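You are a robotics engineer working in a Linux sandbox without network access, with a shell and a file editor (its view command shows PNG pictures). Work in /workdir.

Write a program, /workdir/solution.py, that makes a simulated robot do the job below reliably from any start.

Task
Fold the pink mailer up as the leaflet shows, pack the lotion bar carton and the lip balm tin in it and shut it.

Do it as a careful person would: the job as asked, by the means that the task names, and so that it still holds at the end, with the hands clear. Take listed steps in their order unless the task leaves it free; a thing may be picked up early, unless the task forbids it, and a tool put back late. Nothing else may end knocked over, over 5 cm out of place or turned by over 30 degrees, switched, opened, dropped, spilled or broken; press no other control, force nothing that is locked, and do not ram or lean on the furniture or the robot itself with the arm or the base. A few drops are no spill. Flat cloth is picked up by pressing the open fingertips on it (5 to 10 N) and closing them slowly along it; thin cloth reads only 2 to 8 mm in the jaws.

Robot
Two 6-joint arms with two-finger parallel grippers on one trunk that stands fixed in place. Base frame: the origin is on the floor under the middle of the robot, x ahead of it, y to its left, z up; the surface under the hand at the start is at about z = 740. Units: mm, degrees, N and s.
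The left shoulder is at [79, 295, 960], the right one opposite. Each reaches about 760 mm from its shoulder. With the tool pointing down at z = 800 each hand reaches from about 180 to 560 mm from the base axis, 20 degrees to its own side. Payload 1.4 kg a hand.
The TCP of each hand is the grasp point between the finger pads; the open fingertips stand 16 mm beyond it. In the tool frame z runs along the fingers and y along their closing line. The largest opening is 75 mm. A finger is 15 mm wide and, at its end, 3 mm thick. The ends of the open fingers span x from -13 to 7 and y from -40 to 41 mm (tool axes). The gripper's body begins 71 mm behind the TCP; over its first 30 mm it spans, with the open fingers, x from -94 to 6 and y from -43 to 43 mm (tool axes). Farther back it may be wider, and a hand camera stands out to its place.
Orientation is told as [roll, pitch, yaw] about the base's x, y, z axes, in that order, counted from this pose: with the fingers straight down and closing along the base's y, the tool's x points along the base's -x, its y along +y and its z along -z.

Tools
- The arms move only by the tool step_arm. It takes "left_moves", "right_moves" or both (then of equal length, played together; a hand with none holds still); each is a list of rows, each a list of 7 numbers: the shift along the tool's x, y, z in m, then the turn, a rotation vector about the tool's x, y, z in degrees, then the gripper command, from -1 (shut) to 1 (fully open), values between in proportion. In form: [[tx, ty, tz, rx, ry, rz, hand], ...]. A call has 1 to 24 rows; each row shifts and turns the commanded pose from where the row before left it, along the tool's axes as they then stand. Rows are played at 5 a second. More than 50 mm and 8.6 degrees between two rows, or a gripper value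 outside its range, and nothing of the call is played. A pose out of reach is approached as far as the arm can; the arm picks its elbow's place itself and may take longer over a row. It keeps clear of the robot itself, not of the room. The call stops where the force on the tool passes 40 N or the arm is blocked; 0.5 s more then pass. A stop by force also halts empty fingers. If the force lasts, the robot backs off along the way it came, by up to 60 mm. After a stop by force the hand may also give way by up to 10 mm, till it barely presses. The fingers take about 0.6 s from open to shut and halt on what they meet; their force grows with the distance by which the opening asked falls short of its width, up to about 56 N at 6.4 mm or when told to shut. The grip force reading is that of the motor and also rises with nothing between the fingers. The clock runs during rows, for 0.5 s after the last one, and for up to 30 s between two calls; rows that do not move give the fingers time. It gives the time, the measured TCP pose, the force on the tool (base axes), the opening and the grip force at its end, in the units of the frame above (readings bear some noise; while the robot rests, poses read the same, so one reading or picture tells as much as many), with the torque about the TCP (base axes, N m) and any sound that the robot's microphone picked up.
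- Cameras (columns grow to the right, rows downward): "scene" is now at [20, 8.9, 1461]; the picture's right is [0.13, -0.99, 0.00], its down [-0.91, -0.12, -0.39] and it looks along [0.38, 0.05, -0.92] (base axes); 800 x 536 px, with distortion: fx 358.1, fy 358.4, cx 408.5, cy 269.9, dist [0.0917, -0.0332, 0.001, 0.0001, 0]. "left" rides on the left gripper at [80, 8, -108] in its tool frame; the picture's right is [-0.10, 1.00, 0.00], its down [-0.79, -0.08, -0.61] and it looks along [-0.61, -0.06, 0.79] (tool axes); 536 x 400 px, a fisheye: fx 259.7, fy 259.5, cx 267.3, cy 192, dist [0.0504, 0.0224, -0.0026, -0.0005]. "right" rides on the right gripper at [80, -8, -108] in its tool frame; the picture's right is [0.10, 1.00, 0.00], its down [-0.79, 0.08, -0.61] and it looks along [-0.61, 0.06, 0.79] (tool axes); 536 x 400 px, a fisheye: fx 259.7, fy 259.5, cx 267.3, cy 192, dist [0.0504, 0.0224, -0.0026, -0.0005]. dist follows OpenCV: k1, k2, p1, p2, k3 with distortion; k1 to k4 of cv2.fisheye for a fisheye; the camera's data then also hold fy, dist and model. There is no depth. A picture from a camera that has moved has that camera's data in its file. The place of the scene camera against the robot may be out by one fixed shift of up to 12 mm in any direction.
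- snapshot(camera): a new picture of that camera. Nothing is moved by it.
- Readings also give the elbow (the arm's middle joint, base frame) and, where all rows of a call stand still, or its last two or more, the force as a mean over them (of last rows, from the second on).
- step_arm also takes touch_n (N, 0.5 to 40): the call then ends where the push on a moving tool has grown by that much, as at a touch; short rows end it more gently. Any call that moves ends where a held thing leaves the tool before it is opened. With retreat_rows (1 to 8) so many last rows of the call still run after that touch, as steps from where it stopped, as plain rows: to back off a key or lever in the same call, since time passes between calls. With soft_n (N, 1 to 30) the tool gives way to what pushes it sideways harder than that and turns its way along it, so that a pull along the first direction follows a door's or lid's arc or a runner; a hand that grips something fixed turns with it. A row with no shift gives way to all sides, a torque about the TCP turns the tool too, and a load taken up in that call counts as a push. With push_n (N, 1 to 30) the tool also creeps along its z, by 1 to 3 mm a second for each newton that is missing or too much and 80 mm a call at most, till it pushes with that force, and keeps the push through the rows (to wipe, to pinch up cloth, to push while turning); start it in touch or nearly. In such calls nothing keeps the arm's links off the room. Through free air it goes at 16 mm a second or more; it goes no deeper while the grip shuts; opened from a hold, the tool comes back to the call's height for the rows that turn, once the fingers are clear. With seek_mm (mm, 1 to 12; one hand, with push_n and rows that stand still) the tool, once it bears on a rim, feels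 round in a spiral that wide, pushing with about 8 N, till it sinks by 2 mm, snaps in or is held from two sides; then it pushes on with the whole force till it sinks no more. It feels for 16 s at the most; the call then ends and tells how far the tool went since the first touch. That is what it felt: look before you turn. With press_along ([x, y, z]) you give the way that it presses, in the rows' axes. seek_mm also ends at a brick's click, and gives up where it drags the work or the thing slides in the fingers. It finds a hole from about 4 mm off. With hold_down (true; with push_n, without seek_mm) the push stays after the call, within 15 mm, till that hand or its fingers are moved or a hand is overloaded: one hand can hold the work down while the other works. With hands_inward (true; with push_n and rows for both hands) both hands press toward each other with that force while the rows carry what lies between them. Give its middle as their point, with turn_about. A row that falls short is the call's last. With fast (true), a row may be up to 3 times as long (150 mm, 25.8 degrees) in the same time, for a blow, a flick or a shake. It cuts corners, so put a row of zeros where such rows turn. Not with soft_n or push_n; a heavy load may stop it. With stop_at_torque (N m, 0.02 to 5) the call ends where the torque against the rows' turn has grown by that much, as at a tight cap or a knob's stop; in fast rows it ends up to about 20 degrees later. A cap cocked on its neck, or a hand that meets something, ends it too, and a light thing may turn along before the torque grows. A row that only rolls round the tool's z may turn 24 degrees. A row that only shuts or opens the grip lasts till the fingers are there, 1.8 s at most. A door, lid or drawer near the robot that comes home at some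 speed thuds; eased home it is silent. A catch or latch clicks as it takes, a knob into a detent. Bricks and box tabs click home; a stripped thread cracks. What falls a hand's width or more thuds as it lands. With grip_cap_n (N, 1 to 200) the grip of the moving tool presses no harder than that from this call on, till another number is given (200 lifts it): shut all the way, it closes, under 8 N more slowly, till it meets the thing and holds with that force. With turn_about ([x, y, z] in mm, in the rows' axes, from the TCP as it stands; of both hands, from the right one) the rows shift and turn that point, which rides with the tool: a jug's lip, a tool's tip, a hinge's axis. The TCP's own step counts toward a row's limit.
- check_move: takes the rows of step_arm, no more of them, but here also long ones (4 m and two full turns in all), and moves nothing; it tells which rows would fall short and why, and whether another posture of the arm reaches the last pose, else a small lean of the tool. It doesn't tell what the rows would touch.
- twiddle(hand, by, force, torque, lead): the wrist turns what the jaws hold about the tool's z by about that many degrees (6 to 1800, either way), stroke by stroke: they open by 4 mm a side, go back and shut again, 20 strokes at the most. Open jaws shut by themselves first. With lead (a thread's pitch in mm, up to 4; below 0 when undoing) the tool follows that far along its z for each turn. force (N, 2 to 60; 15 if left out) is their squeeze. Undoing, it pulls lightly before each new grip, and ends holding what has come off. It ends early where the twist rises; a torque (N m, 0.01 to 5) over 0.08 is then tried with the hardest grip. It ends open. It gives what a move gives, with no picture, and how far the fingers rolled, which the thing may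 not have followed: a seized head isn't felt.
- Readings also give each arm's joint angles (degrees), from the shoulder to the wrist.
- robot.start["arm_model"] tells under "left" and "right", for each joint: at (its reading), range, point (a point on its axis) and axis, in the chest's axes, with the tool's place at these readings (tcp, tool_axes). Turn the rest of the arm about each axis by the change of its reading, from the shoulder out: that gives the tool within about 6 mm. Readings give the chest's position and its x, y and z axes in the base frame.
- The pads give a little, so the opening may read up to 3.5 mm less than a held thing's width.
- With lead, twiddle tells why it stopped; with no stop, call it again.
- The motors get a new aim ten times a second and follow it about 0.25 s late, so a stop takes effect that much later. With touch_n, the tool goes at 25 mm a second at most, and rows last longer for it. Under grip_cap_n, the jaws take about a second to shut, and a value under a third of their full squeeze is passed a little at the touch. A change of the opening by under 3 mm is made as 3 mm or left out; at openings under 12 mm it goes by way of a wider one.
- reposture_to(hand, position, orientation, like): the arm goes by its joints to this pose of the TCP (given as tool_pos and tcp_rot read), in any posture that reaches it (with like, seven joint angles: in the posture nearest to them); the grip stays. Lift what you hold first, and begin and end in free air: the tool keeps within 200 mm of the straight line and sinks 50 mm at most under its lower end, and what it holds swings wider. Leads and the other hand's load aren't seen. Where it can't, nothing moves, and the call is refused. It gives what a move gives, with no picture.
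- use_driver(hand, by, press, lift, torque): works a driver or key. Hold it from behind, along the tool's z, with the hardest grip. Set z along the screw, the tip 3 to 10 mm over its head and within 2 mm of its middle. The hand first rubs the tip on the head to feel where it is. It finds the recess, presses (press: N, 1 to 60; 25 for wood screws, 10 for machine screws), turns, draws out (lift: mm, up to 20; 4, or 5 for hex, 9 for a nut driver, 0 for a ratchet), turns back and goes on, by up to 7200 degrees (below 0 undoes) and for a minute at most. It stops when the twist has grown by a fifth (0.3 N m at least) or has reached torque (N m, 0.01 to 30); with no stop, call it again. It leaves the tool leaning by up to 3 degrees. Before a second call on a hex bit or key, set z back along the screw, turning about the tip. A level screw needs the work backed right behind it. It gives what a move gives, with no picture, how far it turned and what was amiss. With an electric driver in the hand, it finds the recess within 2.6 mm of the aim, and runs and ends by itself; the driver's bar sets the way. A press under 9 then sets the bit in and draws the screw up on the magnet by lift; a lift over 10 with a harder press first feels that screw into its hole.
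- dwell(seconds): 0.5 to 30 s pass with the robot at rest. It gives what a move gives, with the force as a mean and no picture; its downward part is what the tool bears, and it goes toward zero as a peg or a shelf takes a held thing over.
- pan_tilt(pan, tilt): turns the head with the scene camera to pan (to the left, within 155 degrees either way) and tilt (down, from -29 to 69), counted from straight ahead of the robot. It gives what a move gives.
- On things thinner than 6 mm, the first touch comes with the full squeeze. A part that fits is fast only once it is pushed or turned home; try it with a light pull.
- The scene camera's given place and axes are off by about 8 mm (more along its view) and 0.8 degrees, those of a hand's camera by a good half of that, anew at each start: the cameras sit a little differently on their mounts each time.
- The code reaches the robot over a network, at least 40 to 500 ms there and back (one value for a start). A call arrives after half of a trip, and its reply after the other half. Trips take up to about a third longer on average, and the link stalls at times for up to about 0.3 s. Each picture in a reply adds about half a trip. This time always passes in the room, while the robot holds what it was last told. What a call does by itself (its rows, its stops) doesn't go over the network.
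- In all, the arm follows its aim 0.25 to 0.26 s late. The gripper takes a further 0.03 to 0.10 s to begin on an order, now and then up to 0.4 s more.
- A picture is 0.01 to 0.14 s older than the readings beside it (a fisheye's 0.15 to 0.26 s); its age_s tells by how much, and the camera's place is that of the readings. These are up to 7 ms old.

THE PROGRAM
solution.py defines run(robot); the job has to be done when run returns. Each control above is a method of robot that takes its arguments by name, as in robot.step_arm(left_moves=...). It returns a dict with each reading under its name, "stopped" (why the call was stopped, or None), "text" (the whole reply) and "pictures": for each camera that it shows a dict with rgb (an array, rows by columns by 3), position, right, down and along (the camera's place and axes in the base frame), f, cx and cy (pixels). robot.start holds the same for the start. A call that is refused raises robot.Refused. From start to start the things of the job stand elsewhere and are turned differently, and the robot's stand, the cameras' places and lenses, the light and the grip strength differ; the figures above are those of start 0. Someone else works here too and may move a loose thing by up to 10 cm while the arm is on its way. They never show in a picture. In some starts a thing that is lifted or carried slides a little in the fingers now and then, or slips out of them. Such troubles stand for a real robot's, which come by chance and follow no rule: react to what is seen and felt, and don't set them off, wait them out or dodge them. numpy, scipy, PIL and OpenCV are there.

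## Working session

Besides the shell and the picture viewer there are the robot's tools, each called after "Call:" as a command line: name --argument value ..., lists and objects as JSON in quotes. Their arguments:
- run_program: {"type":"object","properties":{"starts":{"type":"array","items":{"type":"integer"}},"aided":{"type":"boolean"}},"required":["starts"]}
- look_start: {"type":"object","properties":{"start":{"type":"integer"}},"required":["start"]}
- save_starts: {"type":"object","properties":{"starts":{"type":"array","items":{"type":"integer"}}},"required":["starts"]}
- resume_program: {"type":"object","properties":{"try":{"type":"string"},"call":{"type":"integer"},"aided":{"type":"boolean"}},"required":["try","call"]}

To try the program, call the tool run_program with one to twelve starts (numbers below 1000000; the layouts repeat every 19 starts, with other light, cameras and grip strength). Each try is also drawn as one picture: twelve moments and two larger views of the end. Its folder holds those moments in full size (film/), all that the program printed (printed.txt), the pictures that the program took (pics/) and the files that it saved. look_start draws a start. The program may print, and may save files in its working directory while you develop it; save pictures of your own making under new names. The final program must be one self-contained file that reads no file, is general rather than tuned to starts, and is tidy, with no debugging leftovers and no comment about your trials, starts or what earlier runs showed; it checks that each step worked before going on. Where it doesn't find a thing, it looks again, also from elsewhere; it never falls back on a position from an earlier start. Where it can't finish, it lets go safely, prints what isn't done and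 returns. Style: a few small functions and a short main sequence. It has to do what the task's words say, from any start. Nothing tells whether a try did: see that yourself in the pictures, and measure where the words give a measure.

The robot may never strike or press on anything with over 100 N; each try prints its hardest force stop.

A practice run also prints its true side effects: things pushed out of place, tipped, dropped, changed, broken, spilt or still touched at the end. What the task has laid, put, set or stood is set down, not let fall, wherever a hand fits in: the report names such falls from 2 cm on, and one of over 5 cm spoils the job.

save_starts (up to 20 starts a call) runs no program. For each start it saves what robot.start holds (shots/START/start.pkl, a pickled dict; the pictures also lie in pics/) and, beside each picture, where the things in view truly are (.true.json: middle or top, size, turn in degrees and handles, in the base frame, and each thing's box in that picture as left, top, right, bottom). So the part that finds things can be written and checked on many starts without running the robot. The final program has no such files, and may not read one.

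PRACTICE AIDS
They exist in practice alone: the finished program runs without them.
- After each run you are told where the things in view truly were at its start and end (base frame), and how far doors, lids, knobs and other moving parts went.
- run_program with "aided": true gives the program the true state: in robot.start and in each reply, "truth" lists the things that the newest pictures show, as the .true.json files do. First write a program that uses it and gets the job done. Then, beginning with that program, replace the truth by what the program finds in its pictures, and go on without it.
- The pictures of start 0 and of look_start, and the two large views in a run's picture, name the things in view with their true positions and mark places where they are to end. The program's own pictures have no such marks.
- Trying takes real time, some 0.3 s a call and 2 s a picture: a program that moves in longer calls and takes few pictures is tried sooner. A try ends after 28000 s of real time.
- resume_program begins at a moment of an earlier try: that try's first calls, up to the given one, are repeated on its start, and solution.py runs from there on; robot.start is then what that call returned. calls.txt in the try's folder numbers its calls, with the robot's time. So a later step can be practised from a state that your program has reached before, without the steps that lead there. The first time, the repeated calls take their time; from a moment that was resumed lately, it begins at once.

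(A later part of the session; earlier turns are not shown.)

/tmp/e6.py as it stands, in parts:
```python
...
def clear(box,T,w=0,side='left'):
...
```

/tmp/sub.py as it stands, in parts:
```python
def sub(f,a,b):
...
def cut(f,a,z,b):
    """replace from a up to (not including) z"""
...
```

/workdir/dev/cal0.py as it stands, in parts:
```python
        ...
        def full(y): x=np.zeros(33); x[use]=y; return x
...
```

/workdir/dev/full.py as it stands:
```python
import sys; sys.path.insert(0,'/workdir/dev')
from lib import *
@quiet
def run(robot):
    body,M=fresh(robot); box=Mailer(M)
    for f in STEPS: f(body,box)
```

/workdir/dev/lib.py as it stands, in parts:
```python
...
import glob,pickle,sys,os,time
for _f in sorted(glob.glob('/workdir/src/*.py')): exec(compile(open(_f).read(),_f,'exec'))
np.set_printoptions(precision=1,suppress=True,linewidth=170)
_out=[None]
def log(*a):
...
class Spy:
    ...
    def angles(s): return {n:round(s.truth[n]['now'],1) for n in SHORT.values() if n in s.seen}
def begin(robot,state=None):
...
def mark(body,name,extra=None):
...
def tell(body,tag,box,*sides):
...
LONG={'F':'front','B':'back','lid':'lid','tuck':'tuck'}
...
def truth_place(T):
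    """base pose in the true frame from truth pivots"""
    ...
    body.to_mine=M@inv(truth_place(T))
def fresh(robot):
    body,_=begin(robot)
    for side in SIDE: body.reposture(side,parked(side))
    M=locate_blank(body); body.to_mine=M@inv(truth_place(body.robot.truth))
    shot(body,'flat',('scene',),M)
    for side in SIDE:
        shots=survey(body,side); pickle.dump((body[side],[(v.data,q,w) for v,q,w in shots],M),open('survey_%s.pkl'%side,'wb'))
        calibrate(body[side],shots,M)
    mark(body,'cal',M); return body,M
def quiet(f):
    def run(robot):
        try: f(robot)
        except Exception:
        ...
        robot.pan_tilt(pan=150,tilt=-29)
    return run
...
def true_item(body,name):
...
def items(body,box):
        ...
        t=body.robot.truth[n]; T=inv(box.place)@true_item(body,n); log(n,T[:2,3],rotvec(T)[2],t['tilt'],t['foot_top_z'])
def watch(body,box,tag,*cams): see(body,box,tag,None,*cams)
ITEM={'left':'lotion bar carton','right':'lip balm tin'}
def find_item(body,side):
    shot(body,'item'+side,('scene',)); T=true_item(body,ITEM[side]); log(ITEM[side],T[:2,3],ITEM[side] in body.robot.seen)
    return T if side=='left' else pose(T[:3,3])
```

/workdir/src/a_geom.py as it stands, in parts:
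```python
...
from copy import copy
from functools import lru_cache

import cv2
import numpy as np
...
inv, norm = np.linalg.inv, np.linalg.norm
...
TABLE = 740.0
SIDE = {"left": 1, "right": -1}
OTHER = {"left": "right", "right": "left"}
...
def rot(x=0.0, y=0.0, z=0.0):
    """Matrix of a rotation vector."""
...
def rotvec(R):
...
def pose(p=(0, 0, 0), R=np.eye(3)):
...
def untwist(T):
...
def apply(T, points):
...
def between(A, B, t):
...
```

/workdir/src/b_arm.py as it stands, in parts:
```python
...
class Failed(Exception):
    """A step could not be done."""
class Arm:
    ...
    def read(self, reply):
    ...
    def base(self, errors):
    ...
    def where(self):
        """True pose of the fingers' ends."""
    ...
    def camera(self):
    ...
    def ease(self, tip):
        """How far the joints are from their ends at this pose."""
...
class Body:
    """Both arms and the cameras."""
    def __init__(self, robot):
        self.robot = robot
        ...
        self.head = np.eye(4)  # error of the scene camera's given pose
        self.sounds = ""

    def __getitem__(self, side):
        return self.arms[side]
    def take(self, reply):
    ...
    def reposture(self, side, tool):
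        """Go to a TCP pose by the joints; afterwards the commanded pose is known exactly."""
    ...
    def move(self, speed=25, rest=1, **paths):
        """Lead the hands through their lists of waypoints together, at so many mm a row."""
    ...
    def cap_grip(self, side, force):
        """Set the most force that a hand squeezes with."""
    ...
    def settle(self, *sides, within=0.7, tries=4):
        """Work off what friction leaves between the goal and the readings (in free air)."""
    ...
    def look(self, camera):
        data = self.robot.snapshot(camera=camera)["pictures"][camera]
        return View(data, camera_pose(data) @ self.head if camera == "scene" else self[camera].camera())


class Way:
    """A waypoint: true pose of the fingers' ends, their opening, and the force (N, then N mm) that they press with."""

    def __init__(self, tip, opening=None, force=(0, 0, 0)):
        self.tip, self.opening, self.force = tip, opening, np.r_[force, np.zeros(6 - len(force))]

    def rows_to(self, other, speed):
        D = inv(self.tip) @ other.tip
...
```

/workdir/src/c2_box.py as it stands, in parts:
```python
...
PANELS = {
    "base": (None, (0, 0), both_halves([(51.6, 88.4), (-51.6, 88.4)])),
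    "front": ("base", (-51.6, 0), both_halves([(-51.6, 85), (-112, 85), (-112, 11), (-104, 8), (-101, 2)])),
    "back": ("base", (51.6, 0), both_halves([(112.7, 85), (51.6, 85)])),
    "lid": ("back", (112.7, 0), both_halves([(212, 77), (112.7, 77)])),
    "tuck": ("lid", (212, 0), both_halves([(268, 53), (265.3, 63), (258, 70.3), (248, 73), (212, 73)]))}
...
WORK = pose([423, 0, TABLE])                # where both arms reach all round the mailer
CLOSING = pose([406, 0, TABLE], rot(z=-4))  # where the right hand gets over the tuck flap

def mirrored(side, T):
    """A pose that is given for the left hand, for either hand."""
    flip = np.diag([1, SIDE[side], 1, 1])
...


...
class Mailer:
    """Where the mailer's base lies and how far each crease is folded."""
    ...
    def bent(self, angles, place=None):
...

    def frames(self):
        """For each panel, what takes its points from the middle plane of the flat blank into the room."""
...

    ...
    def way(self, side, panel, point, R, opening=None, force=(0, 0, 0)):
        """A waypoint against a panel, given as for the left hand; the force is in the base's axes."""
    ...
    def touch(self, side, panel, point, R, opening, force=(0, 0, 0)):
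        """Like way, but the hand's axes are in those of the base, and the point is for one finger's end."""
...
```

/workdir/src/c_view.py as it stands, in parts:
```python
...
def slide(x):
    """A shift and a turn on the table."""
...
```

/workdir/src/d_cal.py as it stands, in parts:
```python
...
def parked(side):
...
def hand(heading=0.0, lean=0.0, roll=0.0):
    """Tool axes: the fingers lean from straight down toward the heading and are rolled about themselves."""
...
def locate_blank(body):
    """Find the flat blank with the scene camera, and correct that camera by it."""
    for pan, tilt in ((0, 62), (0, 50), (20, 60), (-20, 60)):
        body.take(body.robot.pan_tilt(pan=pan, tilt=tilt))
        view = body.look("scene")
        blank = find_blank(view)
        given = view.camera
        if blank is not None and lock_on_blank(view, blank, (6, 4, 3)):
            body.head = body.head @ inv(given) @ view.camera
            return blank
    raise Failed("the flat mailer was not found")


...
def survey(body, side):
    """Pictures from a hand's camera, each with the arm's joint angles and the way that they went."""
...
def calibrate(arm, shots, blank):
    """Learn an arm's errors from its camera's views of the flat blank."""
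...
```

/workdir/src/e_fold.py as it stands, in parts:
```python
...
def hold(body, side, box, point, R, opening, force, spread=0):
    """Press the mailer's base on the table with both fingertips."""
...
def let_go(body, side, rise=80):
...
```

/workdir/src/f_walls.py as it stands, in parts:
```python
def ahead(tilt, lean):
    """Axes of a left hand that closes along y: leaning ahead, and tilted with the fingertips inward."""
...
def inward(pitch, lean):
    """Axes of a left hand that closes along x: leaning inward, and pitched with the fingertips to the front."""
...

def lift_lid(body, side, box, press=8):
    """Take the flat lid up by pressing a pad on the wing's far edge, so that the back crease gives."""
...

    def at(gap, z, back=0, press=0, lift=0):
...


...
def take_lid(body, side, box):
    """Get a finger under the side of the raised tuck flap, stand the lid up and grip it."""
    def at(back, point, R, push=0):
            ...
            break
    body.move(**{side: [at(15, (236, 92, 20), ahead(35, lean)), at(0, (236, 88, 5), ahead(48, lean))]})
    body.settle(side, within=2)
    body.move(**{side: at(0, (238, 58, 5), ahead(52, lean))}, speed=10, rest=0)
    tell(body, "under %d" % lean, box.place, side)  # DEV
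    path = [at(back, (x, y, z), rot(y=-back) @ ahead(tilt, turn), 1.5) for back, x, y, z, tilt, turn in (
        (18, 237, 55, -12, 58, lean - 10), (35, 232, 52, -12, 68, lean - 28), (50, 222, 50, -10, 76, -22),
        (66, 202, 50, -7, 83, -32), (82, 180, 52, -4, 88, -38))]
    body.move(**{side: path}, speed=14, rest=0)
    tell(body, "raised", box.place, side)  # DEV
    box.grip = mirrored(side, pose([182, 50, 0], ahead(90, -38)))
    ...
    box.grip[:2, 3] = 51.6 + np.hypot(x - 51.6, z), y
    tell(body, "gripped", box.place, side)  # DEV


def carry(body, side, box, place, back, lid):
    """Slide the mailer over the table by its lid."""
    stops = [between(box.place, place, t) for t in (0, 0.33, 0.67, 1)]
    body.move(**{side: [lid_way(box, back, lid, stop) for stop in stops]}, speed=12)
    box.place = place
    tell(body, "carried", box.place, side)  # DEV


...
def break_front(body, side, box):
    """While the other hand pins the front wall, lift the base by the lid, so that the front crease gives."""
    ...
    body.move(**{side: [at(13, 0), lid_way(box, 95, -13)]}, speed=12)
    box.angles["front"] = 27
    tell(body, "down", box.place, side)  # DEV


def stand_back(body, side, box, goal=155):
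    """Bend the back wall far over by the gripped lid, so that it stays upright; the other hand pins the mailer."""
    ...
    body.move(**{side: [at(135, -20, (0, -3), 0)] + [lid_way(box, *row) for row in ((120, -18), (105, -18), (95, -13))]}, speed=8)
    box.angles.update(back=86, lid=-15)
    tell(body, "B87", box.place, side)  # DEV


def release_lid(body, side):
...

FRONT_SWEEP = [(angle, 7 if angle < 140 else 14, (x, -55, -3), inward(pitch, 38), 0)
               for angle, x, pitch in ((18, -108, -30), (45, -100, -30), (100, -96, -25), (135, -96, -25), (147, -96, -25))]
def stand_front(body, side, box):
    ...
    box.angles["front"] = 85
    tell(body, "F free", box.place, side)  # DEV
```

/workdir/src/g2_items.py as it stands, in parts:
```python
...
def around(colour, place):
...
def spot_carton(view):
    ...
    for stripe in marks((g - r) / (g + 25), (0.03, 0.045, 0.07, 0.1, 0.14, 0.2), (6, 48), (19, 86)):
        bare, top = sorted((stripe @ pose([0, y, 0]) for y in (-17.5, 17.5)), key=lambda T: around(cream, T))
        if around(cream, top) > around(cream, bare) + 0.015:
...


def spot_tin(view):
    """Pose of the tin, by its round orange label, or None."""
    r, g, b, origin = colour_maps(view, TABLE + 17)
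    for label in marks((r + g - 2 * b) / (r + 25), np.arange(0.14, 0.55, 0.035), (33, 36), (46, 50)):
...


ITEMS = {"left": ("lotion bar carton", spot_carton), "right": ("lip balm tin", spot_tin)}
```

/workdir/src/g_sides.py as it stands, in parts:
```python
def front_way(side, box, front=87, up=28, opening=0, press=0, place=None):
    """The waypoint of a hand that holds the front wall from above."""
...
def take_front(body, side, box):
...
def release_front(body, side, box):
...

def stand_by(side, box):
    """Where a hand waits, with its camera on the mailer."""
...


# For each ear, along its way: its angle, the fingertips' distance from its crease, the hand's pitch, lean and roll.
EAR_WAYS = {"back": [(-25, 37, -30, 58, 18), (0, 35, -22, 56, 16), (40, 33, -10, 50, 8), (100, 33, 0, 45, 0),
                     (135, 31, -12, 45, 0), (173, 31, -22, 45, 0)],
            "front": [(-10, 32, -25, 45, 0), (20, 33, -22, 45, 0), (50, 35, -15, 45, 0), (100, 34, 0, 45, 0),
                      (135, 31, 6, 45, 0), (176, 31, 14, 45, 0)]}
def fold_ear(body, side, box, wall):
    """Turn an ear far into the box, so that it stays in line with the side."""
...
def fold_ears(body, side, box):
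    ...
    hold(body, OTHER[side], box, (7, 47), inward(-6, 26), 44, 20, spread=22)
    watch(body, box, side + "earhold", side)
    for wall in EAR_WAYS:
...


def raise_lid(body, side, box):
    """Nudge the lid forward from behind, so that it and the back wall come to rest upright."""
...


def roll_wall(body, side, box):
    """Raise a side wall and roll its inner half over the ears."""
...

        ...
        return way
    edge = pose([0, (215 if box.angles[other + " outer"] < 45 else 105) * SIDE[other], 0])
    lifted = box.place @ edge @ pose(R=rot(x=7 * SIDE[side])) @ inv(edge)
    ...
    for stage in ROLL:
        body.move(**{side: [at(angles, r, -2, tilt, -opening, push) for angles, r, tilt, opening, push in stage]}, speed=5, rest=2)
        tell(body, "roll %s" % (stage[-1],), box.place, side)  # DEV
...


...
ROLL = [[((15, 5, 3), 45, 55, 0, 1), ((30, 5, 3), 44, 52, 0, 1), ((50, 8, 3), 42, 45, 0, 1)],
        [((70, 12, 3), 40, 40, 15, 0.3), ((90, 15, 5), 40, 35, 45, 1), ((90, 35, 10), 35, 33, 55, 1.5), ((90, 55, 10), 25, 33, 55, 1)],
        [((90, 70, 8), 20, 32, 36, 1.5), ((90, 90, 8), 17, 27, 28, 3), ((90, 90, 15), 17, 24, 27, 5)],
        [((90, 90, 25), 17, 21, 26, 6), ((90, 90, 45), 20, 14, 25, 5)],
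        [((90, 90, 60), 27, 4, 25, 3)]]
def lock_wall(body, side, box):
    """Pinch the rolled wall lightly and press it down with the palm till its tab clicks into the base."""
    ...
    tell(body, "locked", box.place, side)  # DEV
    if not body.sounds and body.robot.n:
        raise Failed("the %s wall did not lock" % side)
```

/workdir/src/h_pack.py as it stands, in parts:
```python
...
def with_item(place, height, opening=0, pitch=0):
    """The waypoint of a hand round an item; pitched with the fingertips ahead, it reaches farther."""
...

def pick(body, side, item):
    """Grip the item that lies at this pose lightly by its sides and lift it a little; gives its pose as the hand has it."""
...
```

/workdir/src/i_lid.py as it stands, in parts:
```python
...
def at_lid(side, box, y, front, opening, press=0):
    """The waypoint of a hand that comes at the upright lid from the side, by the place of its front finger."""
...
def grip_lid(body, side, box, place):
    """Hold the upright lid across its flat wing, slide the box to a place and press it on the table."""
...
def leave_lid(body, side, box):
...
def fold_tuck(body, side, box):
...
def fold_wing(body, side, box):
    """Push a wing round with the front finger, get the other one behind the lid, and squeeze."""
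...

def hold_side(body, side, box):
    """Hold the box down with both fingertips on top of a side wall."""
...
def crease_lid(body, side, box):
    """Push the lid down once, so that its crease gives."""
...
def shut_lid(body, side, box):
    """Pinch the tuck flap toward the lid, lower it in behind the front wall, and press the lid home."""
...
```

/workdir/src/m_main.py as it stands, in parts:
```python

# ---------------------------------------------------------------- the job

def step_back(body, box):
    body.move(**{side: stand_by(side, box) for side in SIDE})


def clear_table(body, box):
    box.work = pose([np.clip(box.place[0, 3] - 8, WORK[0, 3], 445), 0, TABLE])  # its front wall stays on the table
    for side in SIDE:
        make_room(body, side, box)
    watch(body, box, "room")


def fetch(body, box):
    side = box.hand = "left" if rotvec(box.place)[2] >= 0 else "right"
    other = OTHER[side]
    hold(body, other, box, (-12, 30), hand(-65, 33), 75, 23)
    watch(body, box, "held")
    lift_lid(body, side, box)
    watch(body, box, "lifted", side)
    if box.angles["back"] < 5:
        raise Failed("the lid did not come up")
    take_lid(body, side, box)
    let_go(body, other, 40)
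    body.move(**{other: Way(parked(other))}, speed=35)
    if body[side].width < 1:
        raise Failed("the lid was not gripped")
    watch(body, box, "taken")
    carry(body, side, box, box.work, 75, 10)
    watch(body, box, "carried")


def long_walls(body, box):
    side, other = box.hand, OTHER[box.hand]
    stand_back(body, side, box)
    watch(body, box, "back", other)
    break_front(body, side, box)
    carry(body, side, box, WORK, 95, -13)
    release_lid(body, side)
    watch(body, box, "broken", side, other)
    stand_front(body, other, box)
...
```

```bash
cd /workdir && cp -r src /tmp/src_bak1 && cat > /tmp/e.py <<'E'
exec(open('/tmp/sub.py').read())
cut('g2_items.py','        bare, top = sorted','\n\ndef spot_tin','''        left, right = (around(cream, stripe @ pose([0, y, 0])) for y in (24, -24))
        if abs(left - right) > 0.004:
            return origin @ stripe @ pose([0, 17.5 * np.sign(left - right), 0])
''')
open('src/g2_items.py','a').write('''

def find_item(body, side):
    """Pose of this side's item: from the scene camera, or else from the hand's camera at several places."""
    def hand_views():
        for x, y in ((400, 380), (500, 300), (380, 200), (350, 60)):
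            body.move(**{side: Way(pose([x, y * SIDE[side], TABLE + 150], hand(0, 10)), 75)}, rest=2)
            yield body.look(side)
    name, spot = ITEMS[side]
    body.move(**{side: Way(parked(side), 75)}, speed=35)
    for view in chain(body.glances(), hand_views()):
        item = spot(view)
        if item is not None:
            return item
    raise Failed("the %s was not found" % name)
''')
sub('a_geom.py','from functools import lru_cache\n','from functools import lru_cache\nfrom itertools import chain\n')
sub('b_arm.py','''        self.sounds = ""

''','''        self.gaze = None
        self.sounds = ""

''')
sub('b_arm.py','''else self[camera].camera())
''','''else self[camera].camera())

    def glances(self):
        """Scene pictures: first with the head as usual, then with it turned elsewhere."""
        for gaze in ((0, 62), (0, 50), (20, 60), (-20, 60)):
            if gaze != self.gaze:
                self.take(self.robot.pan_tilt(pan=gaze[0], tilt=gaze[1]))
                self.gaze = gaze
            yield self.look("scene")
''')
cut('d_cal.py','    for pan, tilt in','        blank = find_blank','    for view in body.glances():\n')
open('src/d_cal.py','a').write('''

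def get_ready(body):
    """Find the mailer and measure both arms against it; a survey counts only if the mailer lay still."""
    for side in SIDE:
        body.reposture(side, parked(side))
    blank = locate_blank(body)
    for side in SIDE:
        for _ in range(3):
            shots, now = survey(body, side), locate_blank(body)
            if norm(untwist(inv(blank) @ now)) < 2.5:
                break
            blank = now
        calibrate(body[side], shots, blank)
    return Mailer(blank)
''')
sub('d_cal.py','''            body.head = body.head @ inv(given) @ view.camera
''','''            body.head = body.head @ inv(given) @ view.camera
            log("blank", untwist(blank))  # DEV
''')
open('src/c_watch.py','a').write('''

def watch(body, box, *creases, hands=()):
    """Update the mailer from the scene camera and these hands' cameras; the named creases may have gone far."""
    for scene in body.glances():
        seen = fit_mailer([scene] + [body.look(side) for side in hands], box, creases)
        if seen:
            box.place, box.angles = seen.place, seen.angles
            return
        creases = [name for name in list(PANELS)[1:] if name in creases or name not in box.locked]
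    raise Failed("the mailer was not seen")
''')
# ---- lid grip
sub('f_walls.py','''    body.move(**{side: [at(15, (236, 92, 20), ahead(35, lean)), at(0, (236, 88, 5), ahead(48, lean))]})
    body.settle(side, within=2)
    body.move(**{side: at(0, (238, 58, 5), ahead(52, lean))}, speed=10, rest=0)
    tell(body, "under %d" % lean, box.place, side)  # DEV
    path = [at(back, (x, y, z), rot(y=-back) @ ahead(tilt, turn), 1.5) for back, x, y, z, tilt, turn in (
        (18, 237, 55, -12, 58, lean - 10), (35, 232, 52, -12, 68, lean - 28), (50, 222, 50, -10, 76, -22),
        (66, 202, 50, -7, 83, -32), (82, 180, 52, -4, 88, -38))]
    body.move(**{side: path}, speed=14, rest=0)
''','''    rest = box.angles["back"]
    path = [(back, (x, y, z), rot(y=-back) @ ahead(tilt, turn)) for back, x, y, z, tilt, turn in (
        (18, 237, 55, -12, 58, lean - 10), (35, 232, 52, -12, 68, lean - 28), (50, 222, 50, -10, 76, -22),
        (66, 202, 50, -7, 83, -32), (82, 180, 52, -4, 88, -38)) if back > min(rest, 81)]
    if rest < 18:
        entry = [at(15, (236, 92, 20), ahead(35, lean)), at(0, (236, 88, 5), ahead(48, lean)), at(0, (238, 58, 5), ahead(52, lean))]
    else:
        entry = [at(rest, (230, y, z), path[0][2]) for y, z in ((160, -5), (100, -20), (55, -22))]
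    body.move(**{side: entry[:2]})
    body.settle(side, within=2)
    body.move(**{side: entry[2]}, speed=10, rest=0)
    tell(body, "under %d" % lean, box.place, side)  # DEV
    body.move(**{side: [at(*row, 1.5) for row in path]}, speed=14, rest=0)
''')
sub('f_walls.py','''    tell(body, "gripped", box.place, side)  # DEV
''','''    box.angles.update(back=76, lid=8)
    tell(body, "gripped", box.place, side)  # DEV
''')
sub('f_walls.py','''    stops = [between(box.place, place, t)''','''    if body[side].width < 1:
        raise Failed("the lid is not in the fingers")
    stops = [between(box.place, place, t)''')
sub('f_walls.py','''    box.place = place
''','''    box.place = place
    box.angles.update(back=back, lid=lid)
''')
sub('f_walls.py','box.angles.update(back=86, lid=-15)','box.angles.update(back=97, lid=-15)')
sub('f_walls.py','box.angles["front"] = 27','box.angles["front"] = 23')
sub('f_walls.py','''    tell(body, "F free", box.place, side)  # DEV
''','''    tell(body, "F free", box.place, side)  # DEV
    let_go(body, OTHER[side])
''')
sub('f_walls.py','''FRONT_SWEEP = [''','''def fetch_lid(body, side, box):
    """Get a grip on the lid while the other hand holds the base."""
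    other, before = OTHER[side], box.place
    hold(body, other, box, (-12, 30), hand(-65, 33), 75, 23)
    watch(body, box)
    if norm(untwist(inv(before) @ box.place)) > 10:
        raise Failed("the mailer was moved")
    if box.angles["back"] < 5:
        lift_lid(body, side, box)
        watch(body, box, "back", hands=[side])
    if box.angles["back"] < 5:
        raise Failed("the lid did not come up")
    take_lid(body, side, box)
    let_go(body, other, 40)
    body.move(**{other: Way(parked(other))}, speed=35)


def raise_back(body, side, box):
    """Holding the mailer by its lid, bring it between the arms, stand the back wall up and loosen the front wall."""
    before = dict(box.angles)
    fetch_lid(body, side, box)
    carry(body, side, box, flat_place(box), 75, 10)
    if before["back"] < 76:
        watch(body, box)
        stand_back(body, side, box)
    if before["front"] < 15:
        watch(body, box)
        break_front(body, side, box)
    carry(body, side, box, WORK, 95, -13)
    release_lid(body, side)


FRONT_SWEEP = [''')
sub('c2_box.py','''def mirrored(''','''def flat_place(box):
    """Where the flat mailer is brought first: as near as its front wall is sure to stay on the table."""
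    return pose([np.clip(box.place[0, 3] - 8, WORK[0, 3], 445), 0, TABLE])


def mirrored(''')
# ---- sides
cut('g_sides.py','def stand_by','# For each ear','')
sub('f_walls.py','def lift_lid','''def stand_by(side):
    """Where a hand waits, with its camera on the mailer."""
    return Mailer(WORK).way(side, "base", (-20, 205, 195), inward(-10, 46), 75)


def lift_lid''')
import re,glob
for f in glob.glob('src/*.py'):
    s=open(f).read(); t=re.sub(r'stand_by\(([^,()]*), box\)',r'stand_by(\1)',s); open(f,'w').write(t)
cut('g_sides.py','    watch(body, box, side + "earhold", side)','def raise_lid','''    walls = [wall for wall in EAR_WAYS if box.angles["%s %s ear" % (side, wall)] < 72]
    watch(body, box, hands=[side])
    for wall in walls:
        fold_ear(body, side, box, wall)
    body.move(**{side: stand_by(side)}, rest=0)
    let_go(body, OTHER[side], 90)


''')
sub('g_sides.py','''    edge = pose([0, (215''','''    stages = ROLL
    if box.angles[side + " outer"] < 20:
        tip_up(body, side, box)
        body.move(**{side: [at((0, 0, 0), 78, 85, 40, 0), at((0, 0, 0), 78, 30, 52, 0), at((0, 0, 0), 44, 20, 55, 0)]}, rest=0)
        tell(body, "under", box.place, side)  # DEV
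        body.move(**{other: [front_way(other, box), front_way(other, box, press=14)]}, speed=8)
        tell(body, "lowered", box.place, side, other)  # DEV
    else:
        stages = ROLL[2:]
        push_wall_up(body, side, box)
    edge = pose([0, (215''')
cut('g_sides.py','    edge = pose([0, (215','        body.move(**{side: [at(angles, r, -2','    for stage in stages:\n')
sub('g_sides.py','def roll_wall','''def tip_up(body, side, box):
    """Lift one side of the mailer by the front wall, which the other hand holds."""
    other = OTHER[side]
    edge = pose([0, (215 if box.angles[other + " outer"] < 45 else 105) * SIDE[other], 0])
    lifted = box.place @ edge @ pose(R=rot(x=7 * SIDE[side])) @ inv(edge)
    body.move(**{other: [front_way(other, box), front_way(other, box, place=lifted)]}, speed=4)


def push_wall_up(body, side, box):
    """Stand a side wall that has sprung back upright with the outer finger."""
    wall = side + " outer"
    rest = box.angles[wall]
    path = [box.bent({wall: angle}).touch(side, wall, (-4, y, z), ahead(tilt, 20), 60)
            for angle, y, z, tilt in ((rest, 190, -30, 45), (rest, 142, -15, 50), (70, 140, -3, 44), (90, 140, -3, 35))]
    body.move(**{side: path[:2]}, rest=0)
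    body.move(**{side: path[2:]}, speed=6)


def roll_wall''')
cut('g_sides.py','    if not body.sounds and','','''

def close_side(body, side, box):
    """With both long walls upright, roll a side wall over its ears and lock it."""
    take_front(body, OTHER[side], box)
    watch(body, box, hands=[side])
    if box.angles["back"] < 85:
        raise_lid(body, side, box)
        body.move(**{side: stand_by(side)})
        watch(body, box, "back", "lid", hands=[side])
    if box.angles["back"] < 78:
        raise Failed("the back wall does not stand")
    roll_wall(body, side, box)
    watch(body, box)
    lock_wall(body, side, box)
    body.move(**{side: stand_by(side)})
    release_front(body, OTHER[side], box)
''')
sub('c2_box.py','''    def frames(self):''','''    def lock(self, side):
        """Note that a side wall holds its ears and both long walls square."""
        self.locked = self.locked | {"front", "back"} | {name for name in PANELS if side in name and "wing" not in name}
        self.angles.update(dict.fromkeys(self.locked, 90.0), front=88.5, back=88.5)

    def frames(self):''')
# ---- packing
cut('h_pack.py','def pick','','''def beside(side):
    return [410, 290 * SIDE[side], TABLE]


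def has_item(arm):
    return arm.opening == 0 and 38 < arm.width < 56


def hover(body, side, item):
    """Bring the open hand over an item and look at it; gives its pose as the hand will have it, and the hand's pitch."""
    arm, (name, spot) = body[side], ITEMS[side]
    body.move(**{side: with_item(pose(beside(side)), 90, 75)}, rest=0)
    for _ in range(4):
        item = max((item, item @ pose(R=rot(z=180))), key=lambda T: arm.ease(with_item(T, 20, pitch=8).tip))
        pitch = next((p for p in (0, 3, 6, 9) if arm.ease(with_item(item, 30, pitch=p).tip) > 18), 12)
        body.move(**{side: [with_item(pose(beside(side), item[:3, :3]), 70, 75), with_item(item, 30, 75, pitch)]})
        body.settle(side, within=2)
        seen = spot(body.look(side))
        if seen is None:
            break
        x, y, _, _, _, turn = untwist(inv(item) @ seen)
        off = [x, y, (turn + 90) % 180 - 90]
        item = item @ slide(off)
        log("  hover off", np.array(off))  # DEV
        if norm(off) < 12:
            return item, pitch
    raise Failed("the %s is not where it was" % name)


def pick(body, side, item):
    """Grip an item lightly by its sides and lift it a little; gives its pose as the hand has it."""
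    item, pitch = hover(body, side, item)
    body.move(**{side: [with_item(item, height, 75, pitch) for height in (24, pitch / 3)]}, speed=8)
    body.settle(side, within=1.2)
    tell(body, "round %d" % pitch, item, side)  # DEV
    body.cap_grip(side, 9)
    body.move(**{side: with_item(item, pitch / 3, 0, pitch)}, rest=6)
    tell(body, "gripped", item, side)  # DEV
    bring(body, side, with_item(item, 14, 0, pitch), 8)
    return item


def bring(body, side, path, speed):
    body.move(**{side: path}, speed=speed)
    if not has_item(body[side]):
        raise Failed("the %s is not in the fingers" % ITEMS[side][0])


def put(body, side, place):
    """Set the held item down at this pose."""
    opening = body[side].width + 8
    bring(body, side, with_item(place, 8), 10)
    body.settle(side, within=1.5)
    body.move(**{side: with_item(place, -2)}, speed=3)
    tell(body, "down", place, side)  # DEV
    body.move(**{side: with_item(place, 0, opening)}, rest=2)
    body.cap_grip(side, 200)
    body.move(**{side: with_item(place, 85, opening)}, speed=15, rest=0)


def make_room(body, side, box):
    """Set an item farther aside if it lies where the mailer will be slid and folded."""
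    edge = np.concatenate([PANELS[side + " " + name][2] for name in ("front ear", "inner")])
    swept = np.concatenate([apply(between(box.place, flat_place(box), t), np.c_[edge, 0 * edge[:, 0]]) for t in np.linspace(0, 1, 20)])

    def spare(item):
        return norm(swept - item[:3, 3], axis=1).min() - {"left": 92, "right": 70}[side]

    def set_aside(item):
        place = item = pick(body, side, item)
        while spare(place) < 20:
            place = pose([np.clip(440 - place[0, 3], -5, 5), 10 * SIDE[side], 0]) @ place
        put(body, side, pose(place[:3, 3]))
    move_item(body, side, set_aside, lambda item: spare(item) > 0)


def pack(body, side, box):
    """Put this side's item into its half of the box."""
    def put_in(item):
        item = pick(body, side, item)
        watch(body, box, hands=[OTHER[side]])
        inside = box.place @ pose([6, 28 * SIDE[side], 3])
        near = inside @ pose([-15, 150 * SIDE[side], 0])
        bring(body, side, [with_item(T, 15) for T in (pose(beside(side), item[:3, :3]), pose(beside(side)), near)], 15)
        bring(body, side, [with_item(near, 75), with_item(inside, 75)], 20)
        tell(body, "over", box.place, side)  # DEV
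        body.settle(side, within=3)
        put(body, side, inside)
        body.move(**{side: stand_by(side)}, rest=0)
    move_item(body, side, put_in, lambda item: (abs((inv(box.place) @ item)[:2, 3]) < [50, 70]).all())
    body.move(**{side: stand_by(side)})
    watch(body, box, hands=SIDE)


def move_item(body, side, action, is_there):
    """Repeat an action on this side's item till it is seen where it belongs."""
    for tries_left in range(5, -1, -1):
        item = find_item(body, side)
        if is_there(item):
            return
        if tries_left:
            attempt(body, action, item)
    raise Failed("the %s could not be moved" % ITEMS[side][0])
''')
open('src/i_lid.py','a').write('''

def close_lid(body, side, box):
    hold_side(body, OTHER[side], box)
    if box.angles["lid"] < 30:
        crease_lid(body, side, box)
        body.move(**{side: stand_by(side)})
    watch(body, box, "lid", "tuck", hands=[side])
    if box.angles["lid"] < 25:
        raise Failed("the lid's crease did not give")
    shut_lid(body, side, box)
    let_go(body, side, 70)
    let_go(body, OTHER[side], 40)
''')
sub('i_lid.py','def hold_side','''def fold_flaps(body, side, box):
    """Bend the tuck flap and both wings, while the other hand holds the lid each time."""
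    other = OTHER[side]
    if box.angles[other + " wing"] < 20:
        grip_lid(body, other, box, CLOSING)
    else:
        fold_wing(body, other, box)
    watch(body, box, hands=[side])
    if box.angles["tuck"] < 55:
        fold_tuck(body, side, box)
    fold_wing(body, side, box)
    body.move(**{other: [at_lid(other, box, *row) for row in ((55, 0, 0), (55, 10, 20), (110, 10, 20), (165, 10, 20))]}, speed=15)
    watch(body, box)
    fold_wing(body, other, box)
    for each in SIDE:
        leave_lid(body, each, box)


def hold_side''')
sub('i_lid.py','''    body.move(**{other: [at_lid(other, box, *row) for row in ((55, 0, 0), (55, 10, 20), (110, 10, 20), (165, 10, 20))]}, speed=15)
    watch(body, box)
    fold_wing(body, other, box)
''','''    if box.angles[other + " wing"] < 90:
        body.move(**{other: [at_lid(other, box, *row) for row in ((55, 0, 0), (55, 10, 20), (110, 10, 20), (165, 10, 20))]}, speed=15)
        watch(body, box)
        fold_wing(body, other, box)
''')
open('src/m_main.py','w').write('''

# ---------------------------------------------------------------- the job

def withdraw(body):
    """Set down or let go whatever the hands hold, and draw them back the way that they point."""
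    for side, arm in sorted(body.arms.items(), key=lambda entry: -entry[1].reading[2, 3]):
        if has_item(arm):
            aside = pose(beside(side))
            height = 15 if abs(arm.goal[1, 3]) > 170 else 80
            body.move(**{side: [with_item(pose([*arm.goal[:2, 3], TABLE]), height), with_item(aside, height)]}, speed=15)
            put(body, side, aside)
        here = arm.where()
        body.cap_grip(side, 200)
        if norm((here - stand_by(side).tip)[:3, 3]) > 30:
            body.move(**{side: Way(here, min(75, arm.width + 14 * (arm.width > 1)))})
            out = pose([0, 0, 10]) @ here @ pose([0, 0, -70])
            above = pose([0, 0, max(0, TABLE + 130 - out[2, 3])]) @ out
            body.move(**{side: [Way(T) for T in (out, above) if arm.ease(T) > 2] + [stand_by(side)]}, speed=15)


def attempt(body, action, *args):
    """Do an action; if it goes wrong, get the hands clear for another try."""
    try:
        action(*args)
    except (Failed, body.robot.Refused) as trouble:
        print("Trouble:", trouble)
        withdraw(body)


def fold(body, box, action, side, least):
    """Repeat an action till the cameras show these creases at rest beyond their least angles."""
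    for _ in range(3):
        attempt(body, action, body, side, box)
        body.move(**{each: stand_by(each) for each in SIDE})
        watch(body, box, *least, hands=SIDE)
        short = [name for name in least if box.angles[name] < least[name]]
        if not short:
            return
    raise Failed("not folded: " + ", ".join(short))


def fold_long_walls(body, box):
    for side in SIDE:
        make_room(body, side, box)
    side = "left" if rotvec(box.place)[2] >= 0 else "right"
    fold(body, box, raise_back, side, {"back": 76, "front": 15})
    fold(body, box, stand_front, OTHER[side], {"front": 73})


def fold_all_ears(body, box):
    for side in SIDE:
        fold(body, box, fold_ears, side, {"back": 50, "front": 50, side + " back ear": 72, side + " front ear": 72})


def fold_side_walls(body, box):
    for side in SIDE:
        fold(body, box, close_side, side, {side + " outer": 80, side + " top": 0, side + " inner": 0})
        box.lock(side)


def pack_items(body, box):
    for side in SIDE:
        pack(body, side, box)


def shut(body, box):
    fold(body, box, fold_flaps, "right", {"tuck": 55, "left wing": 88, "right wing": 88})
    fold(body, box, close_lid, "right", {"lid": 78})
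    body.move(**{s: box.way(s, "base", (-30, 230, 95), inward(-10, 50), 75) for s in SIDE})  # DEV
    watch(body, box, "lid", "tuck", "left wing", "right wing", hands=SIDE)  # DEV


STEPS = [fold_long_walls, fold_all_ears, fold_side_walls, pack_items, shut]
''')
# ---- dev wrappers
cut('/workdir/dev/lib.py','def watch(body,box,tag','','''ITEM={'left':'lotion bar carton','right':'lip balm tin'}
SH={v:k for k,v in LONG.items()}
def diff(b,t,names):
    D=inv(t.place)@b.place
    return '%5.1f %5.1f %5.1f '%(*D[:2,3],rotvec(D)[2])+' '.join('%s%d%+.0f'%(SH[n],t.angles[n],b.angles[n]-t.angles[n]) for n in names)
_watch,_fit,_fold,_find,_look,_pack=watch,fit_mailer,fold,find_item,Body.look,pack
_B=[None]; _T={}
def _lk(body,cam):
    v=_look(body,cam); _B[0]=body
    if cam=='scene': _T.clear()
    _T.update({n:body.robot.truth[n] for n in body.robot.seen}); return v
Body.look=_lk
def fit_mailer(views,box,creases):
    if _B[0] is None: return _fit(views,box,creases)
    body=_B[0]; body.robot.k+=1; fr=sys._getframe(2); tag=fr.f_code.co_name
    if tag=='fold': tag='after-'+fr.f_locals['action'].__name__
    tag=tag.replace('_','-'); t=None
    if 'pink mailer' in _T: t=box.bent({LONG[n]:x['now'] for n,x in _T.items() if n in LONG},body.to_mine@truth_place(_T))
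    pickle.dump(([(v.data,v.camera) for v in views],box,creases,t,dict(_T)),open('w%03d_%s.pkl'%(body.robot.n,tag),'wb'))
    t0=time.process_time(); b=_fit(views,box,creases)
    if t is None: t=Mailer(WORK)
    log('WATCH',body.robot.n,tag,b and diff(b,t,[n for n in list(PANELS)[1:] if n in creases or abs(b.angles[n]-t.angles[n])>3]),b and 'q%.2f'%b.fit,'%.0fs'%(time.process_time()-t0))
    return b
def fold(body,box,action,side,least):
    mark(body,action.__name__+side[0],box); _fold(body,box,action,side,least)
def pack(body,side,box):
    mark(body,'pack'+side[0],box); _pack(body,side,box)
def find_item(body,side):
    got=_find(body,side); log('ITEM',side,untwist(got)[[0,1,5]],untwist(true_item(body,ITEM[side]))[[0,1,5]] if ITEM[side] in body.robot.seen else '')
    return got
_print=print
def print(*a,**k):
    if 'file' not in k and _out[0]: _print('PRINT',*a,file=_out[0],flush=True)
    _print(*a,**k)
''')
cut('/workdir/dev/lib.py','def fresh','def quiet','''def fresh(robot):
    body,_=begin(robot); box=get_ready(body)
    if 'pink mailer' in body.robot.truth: body.to_mine=box.place@inv(truth_place(body.robot.truth))
    mark(body,'cal',box); return body,box
''')
open('dev/full.py','w').write('''import sys; sys.path.insert(0,'/workdir/dev')
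from lib import *
@quiet
def run(robot):
    body,box=fresh(robot)
    for f in STEPS: f(body,box)
    log('DONE')
''')
E
python3 /tmp/e.py && cp dev/full.py solution.py && python3 -c "
import sys; sys.path.insert(0,'dev'); import lib" && grep -n "stand_by\|box.work\|box.hand\|watch(\|shot(" src/*.py | cut -c1-150
```

```text
src/b_arm.py:214:        data = self.robot.snapshot(camera=camera)["pictures"][camera]
src/c_watch.py:140:def watch(body, box, *creases, hands=()):
src/e_fold.py:50:        shot(body, "stuck", ("scene", "left", "right"), box.place)  # DEV
src/f_walls.py:13:def stand_by(side):
src/f_walls.py:165:    watch(body, box)
src/f_walls.py:170:        watch(body, box, "back", hands=[side])
src/f_walls.py:184:        watch(body, box)
src/f_walls.py:187:        watch(body, box)
src/g_sides.py:22:    body.move(**{side: path + [stand_by(side)]}, speed=15, rest=0)
src/g_sides.py:57:    watch(body, box, hands=[side])
src/g_sides.py:60:    body.move(**{side: stand_by(side)}, rest=0)
src/g_sides.py:155:    watch(body, box, hands=[side])
src/g_sides.py:158:        body.move(**{side: stand_by(side)})
src/g_sides.py:159:        watch(body, box, "back", "lid", hands=[side])
src/g_sides.py:163:    watch(body, box)
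src/g_sides.py:165:    body.move(**{side: stand_by(side)})
src/h_pack.py:90:        watch(body, box, hands=[OTHER[side]])
src/h_pack.py:98:        body.move(**{side: stand_by(side)}, rest=0)
src/h_pack.py:100:    body.move(**{side: stand_by(side)})
src/h_pack.py:101:    watch(body, box, hands=SIDE)
src/i_lid.py:25:    body.move(**{side: path + [stand_by(side)]}, speed=15, rest=0)
src/i_lid.py:66:    watch(body, box, hands=[side])
src/i_lid.py:72:        watch(body, box)
src/i_lid.py:147:        body.move(**{side: stand_by(side)})
src/i_lid.py:148:    watch(body, box, "lid", "tuck", hands=[side])
src/m_main.py:15:        if norm((here - stand_by(side).tip)[:3, 3]) > 30:
src/m_main.py:19:            body.move(**{side: [Way(T) for T in (out, above) if arm.ease(T) > 2] + [stand_by(side)]}, speed=15)
src/m_main.py:35:        body.move(**{each: stand_by(each) for each in SIDE})
src/m_main.py:36:        watch(body, box, *least, hands=SIDE)
src/m_main.py:71:    watch(body, box, "lid", "tuck", "left wing", "right wing", hands=SIDE)  # DEV
```

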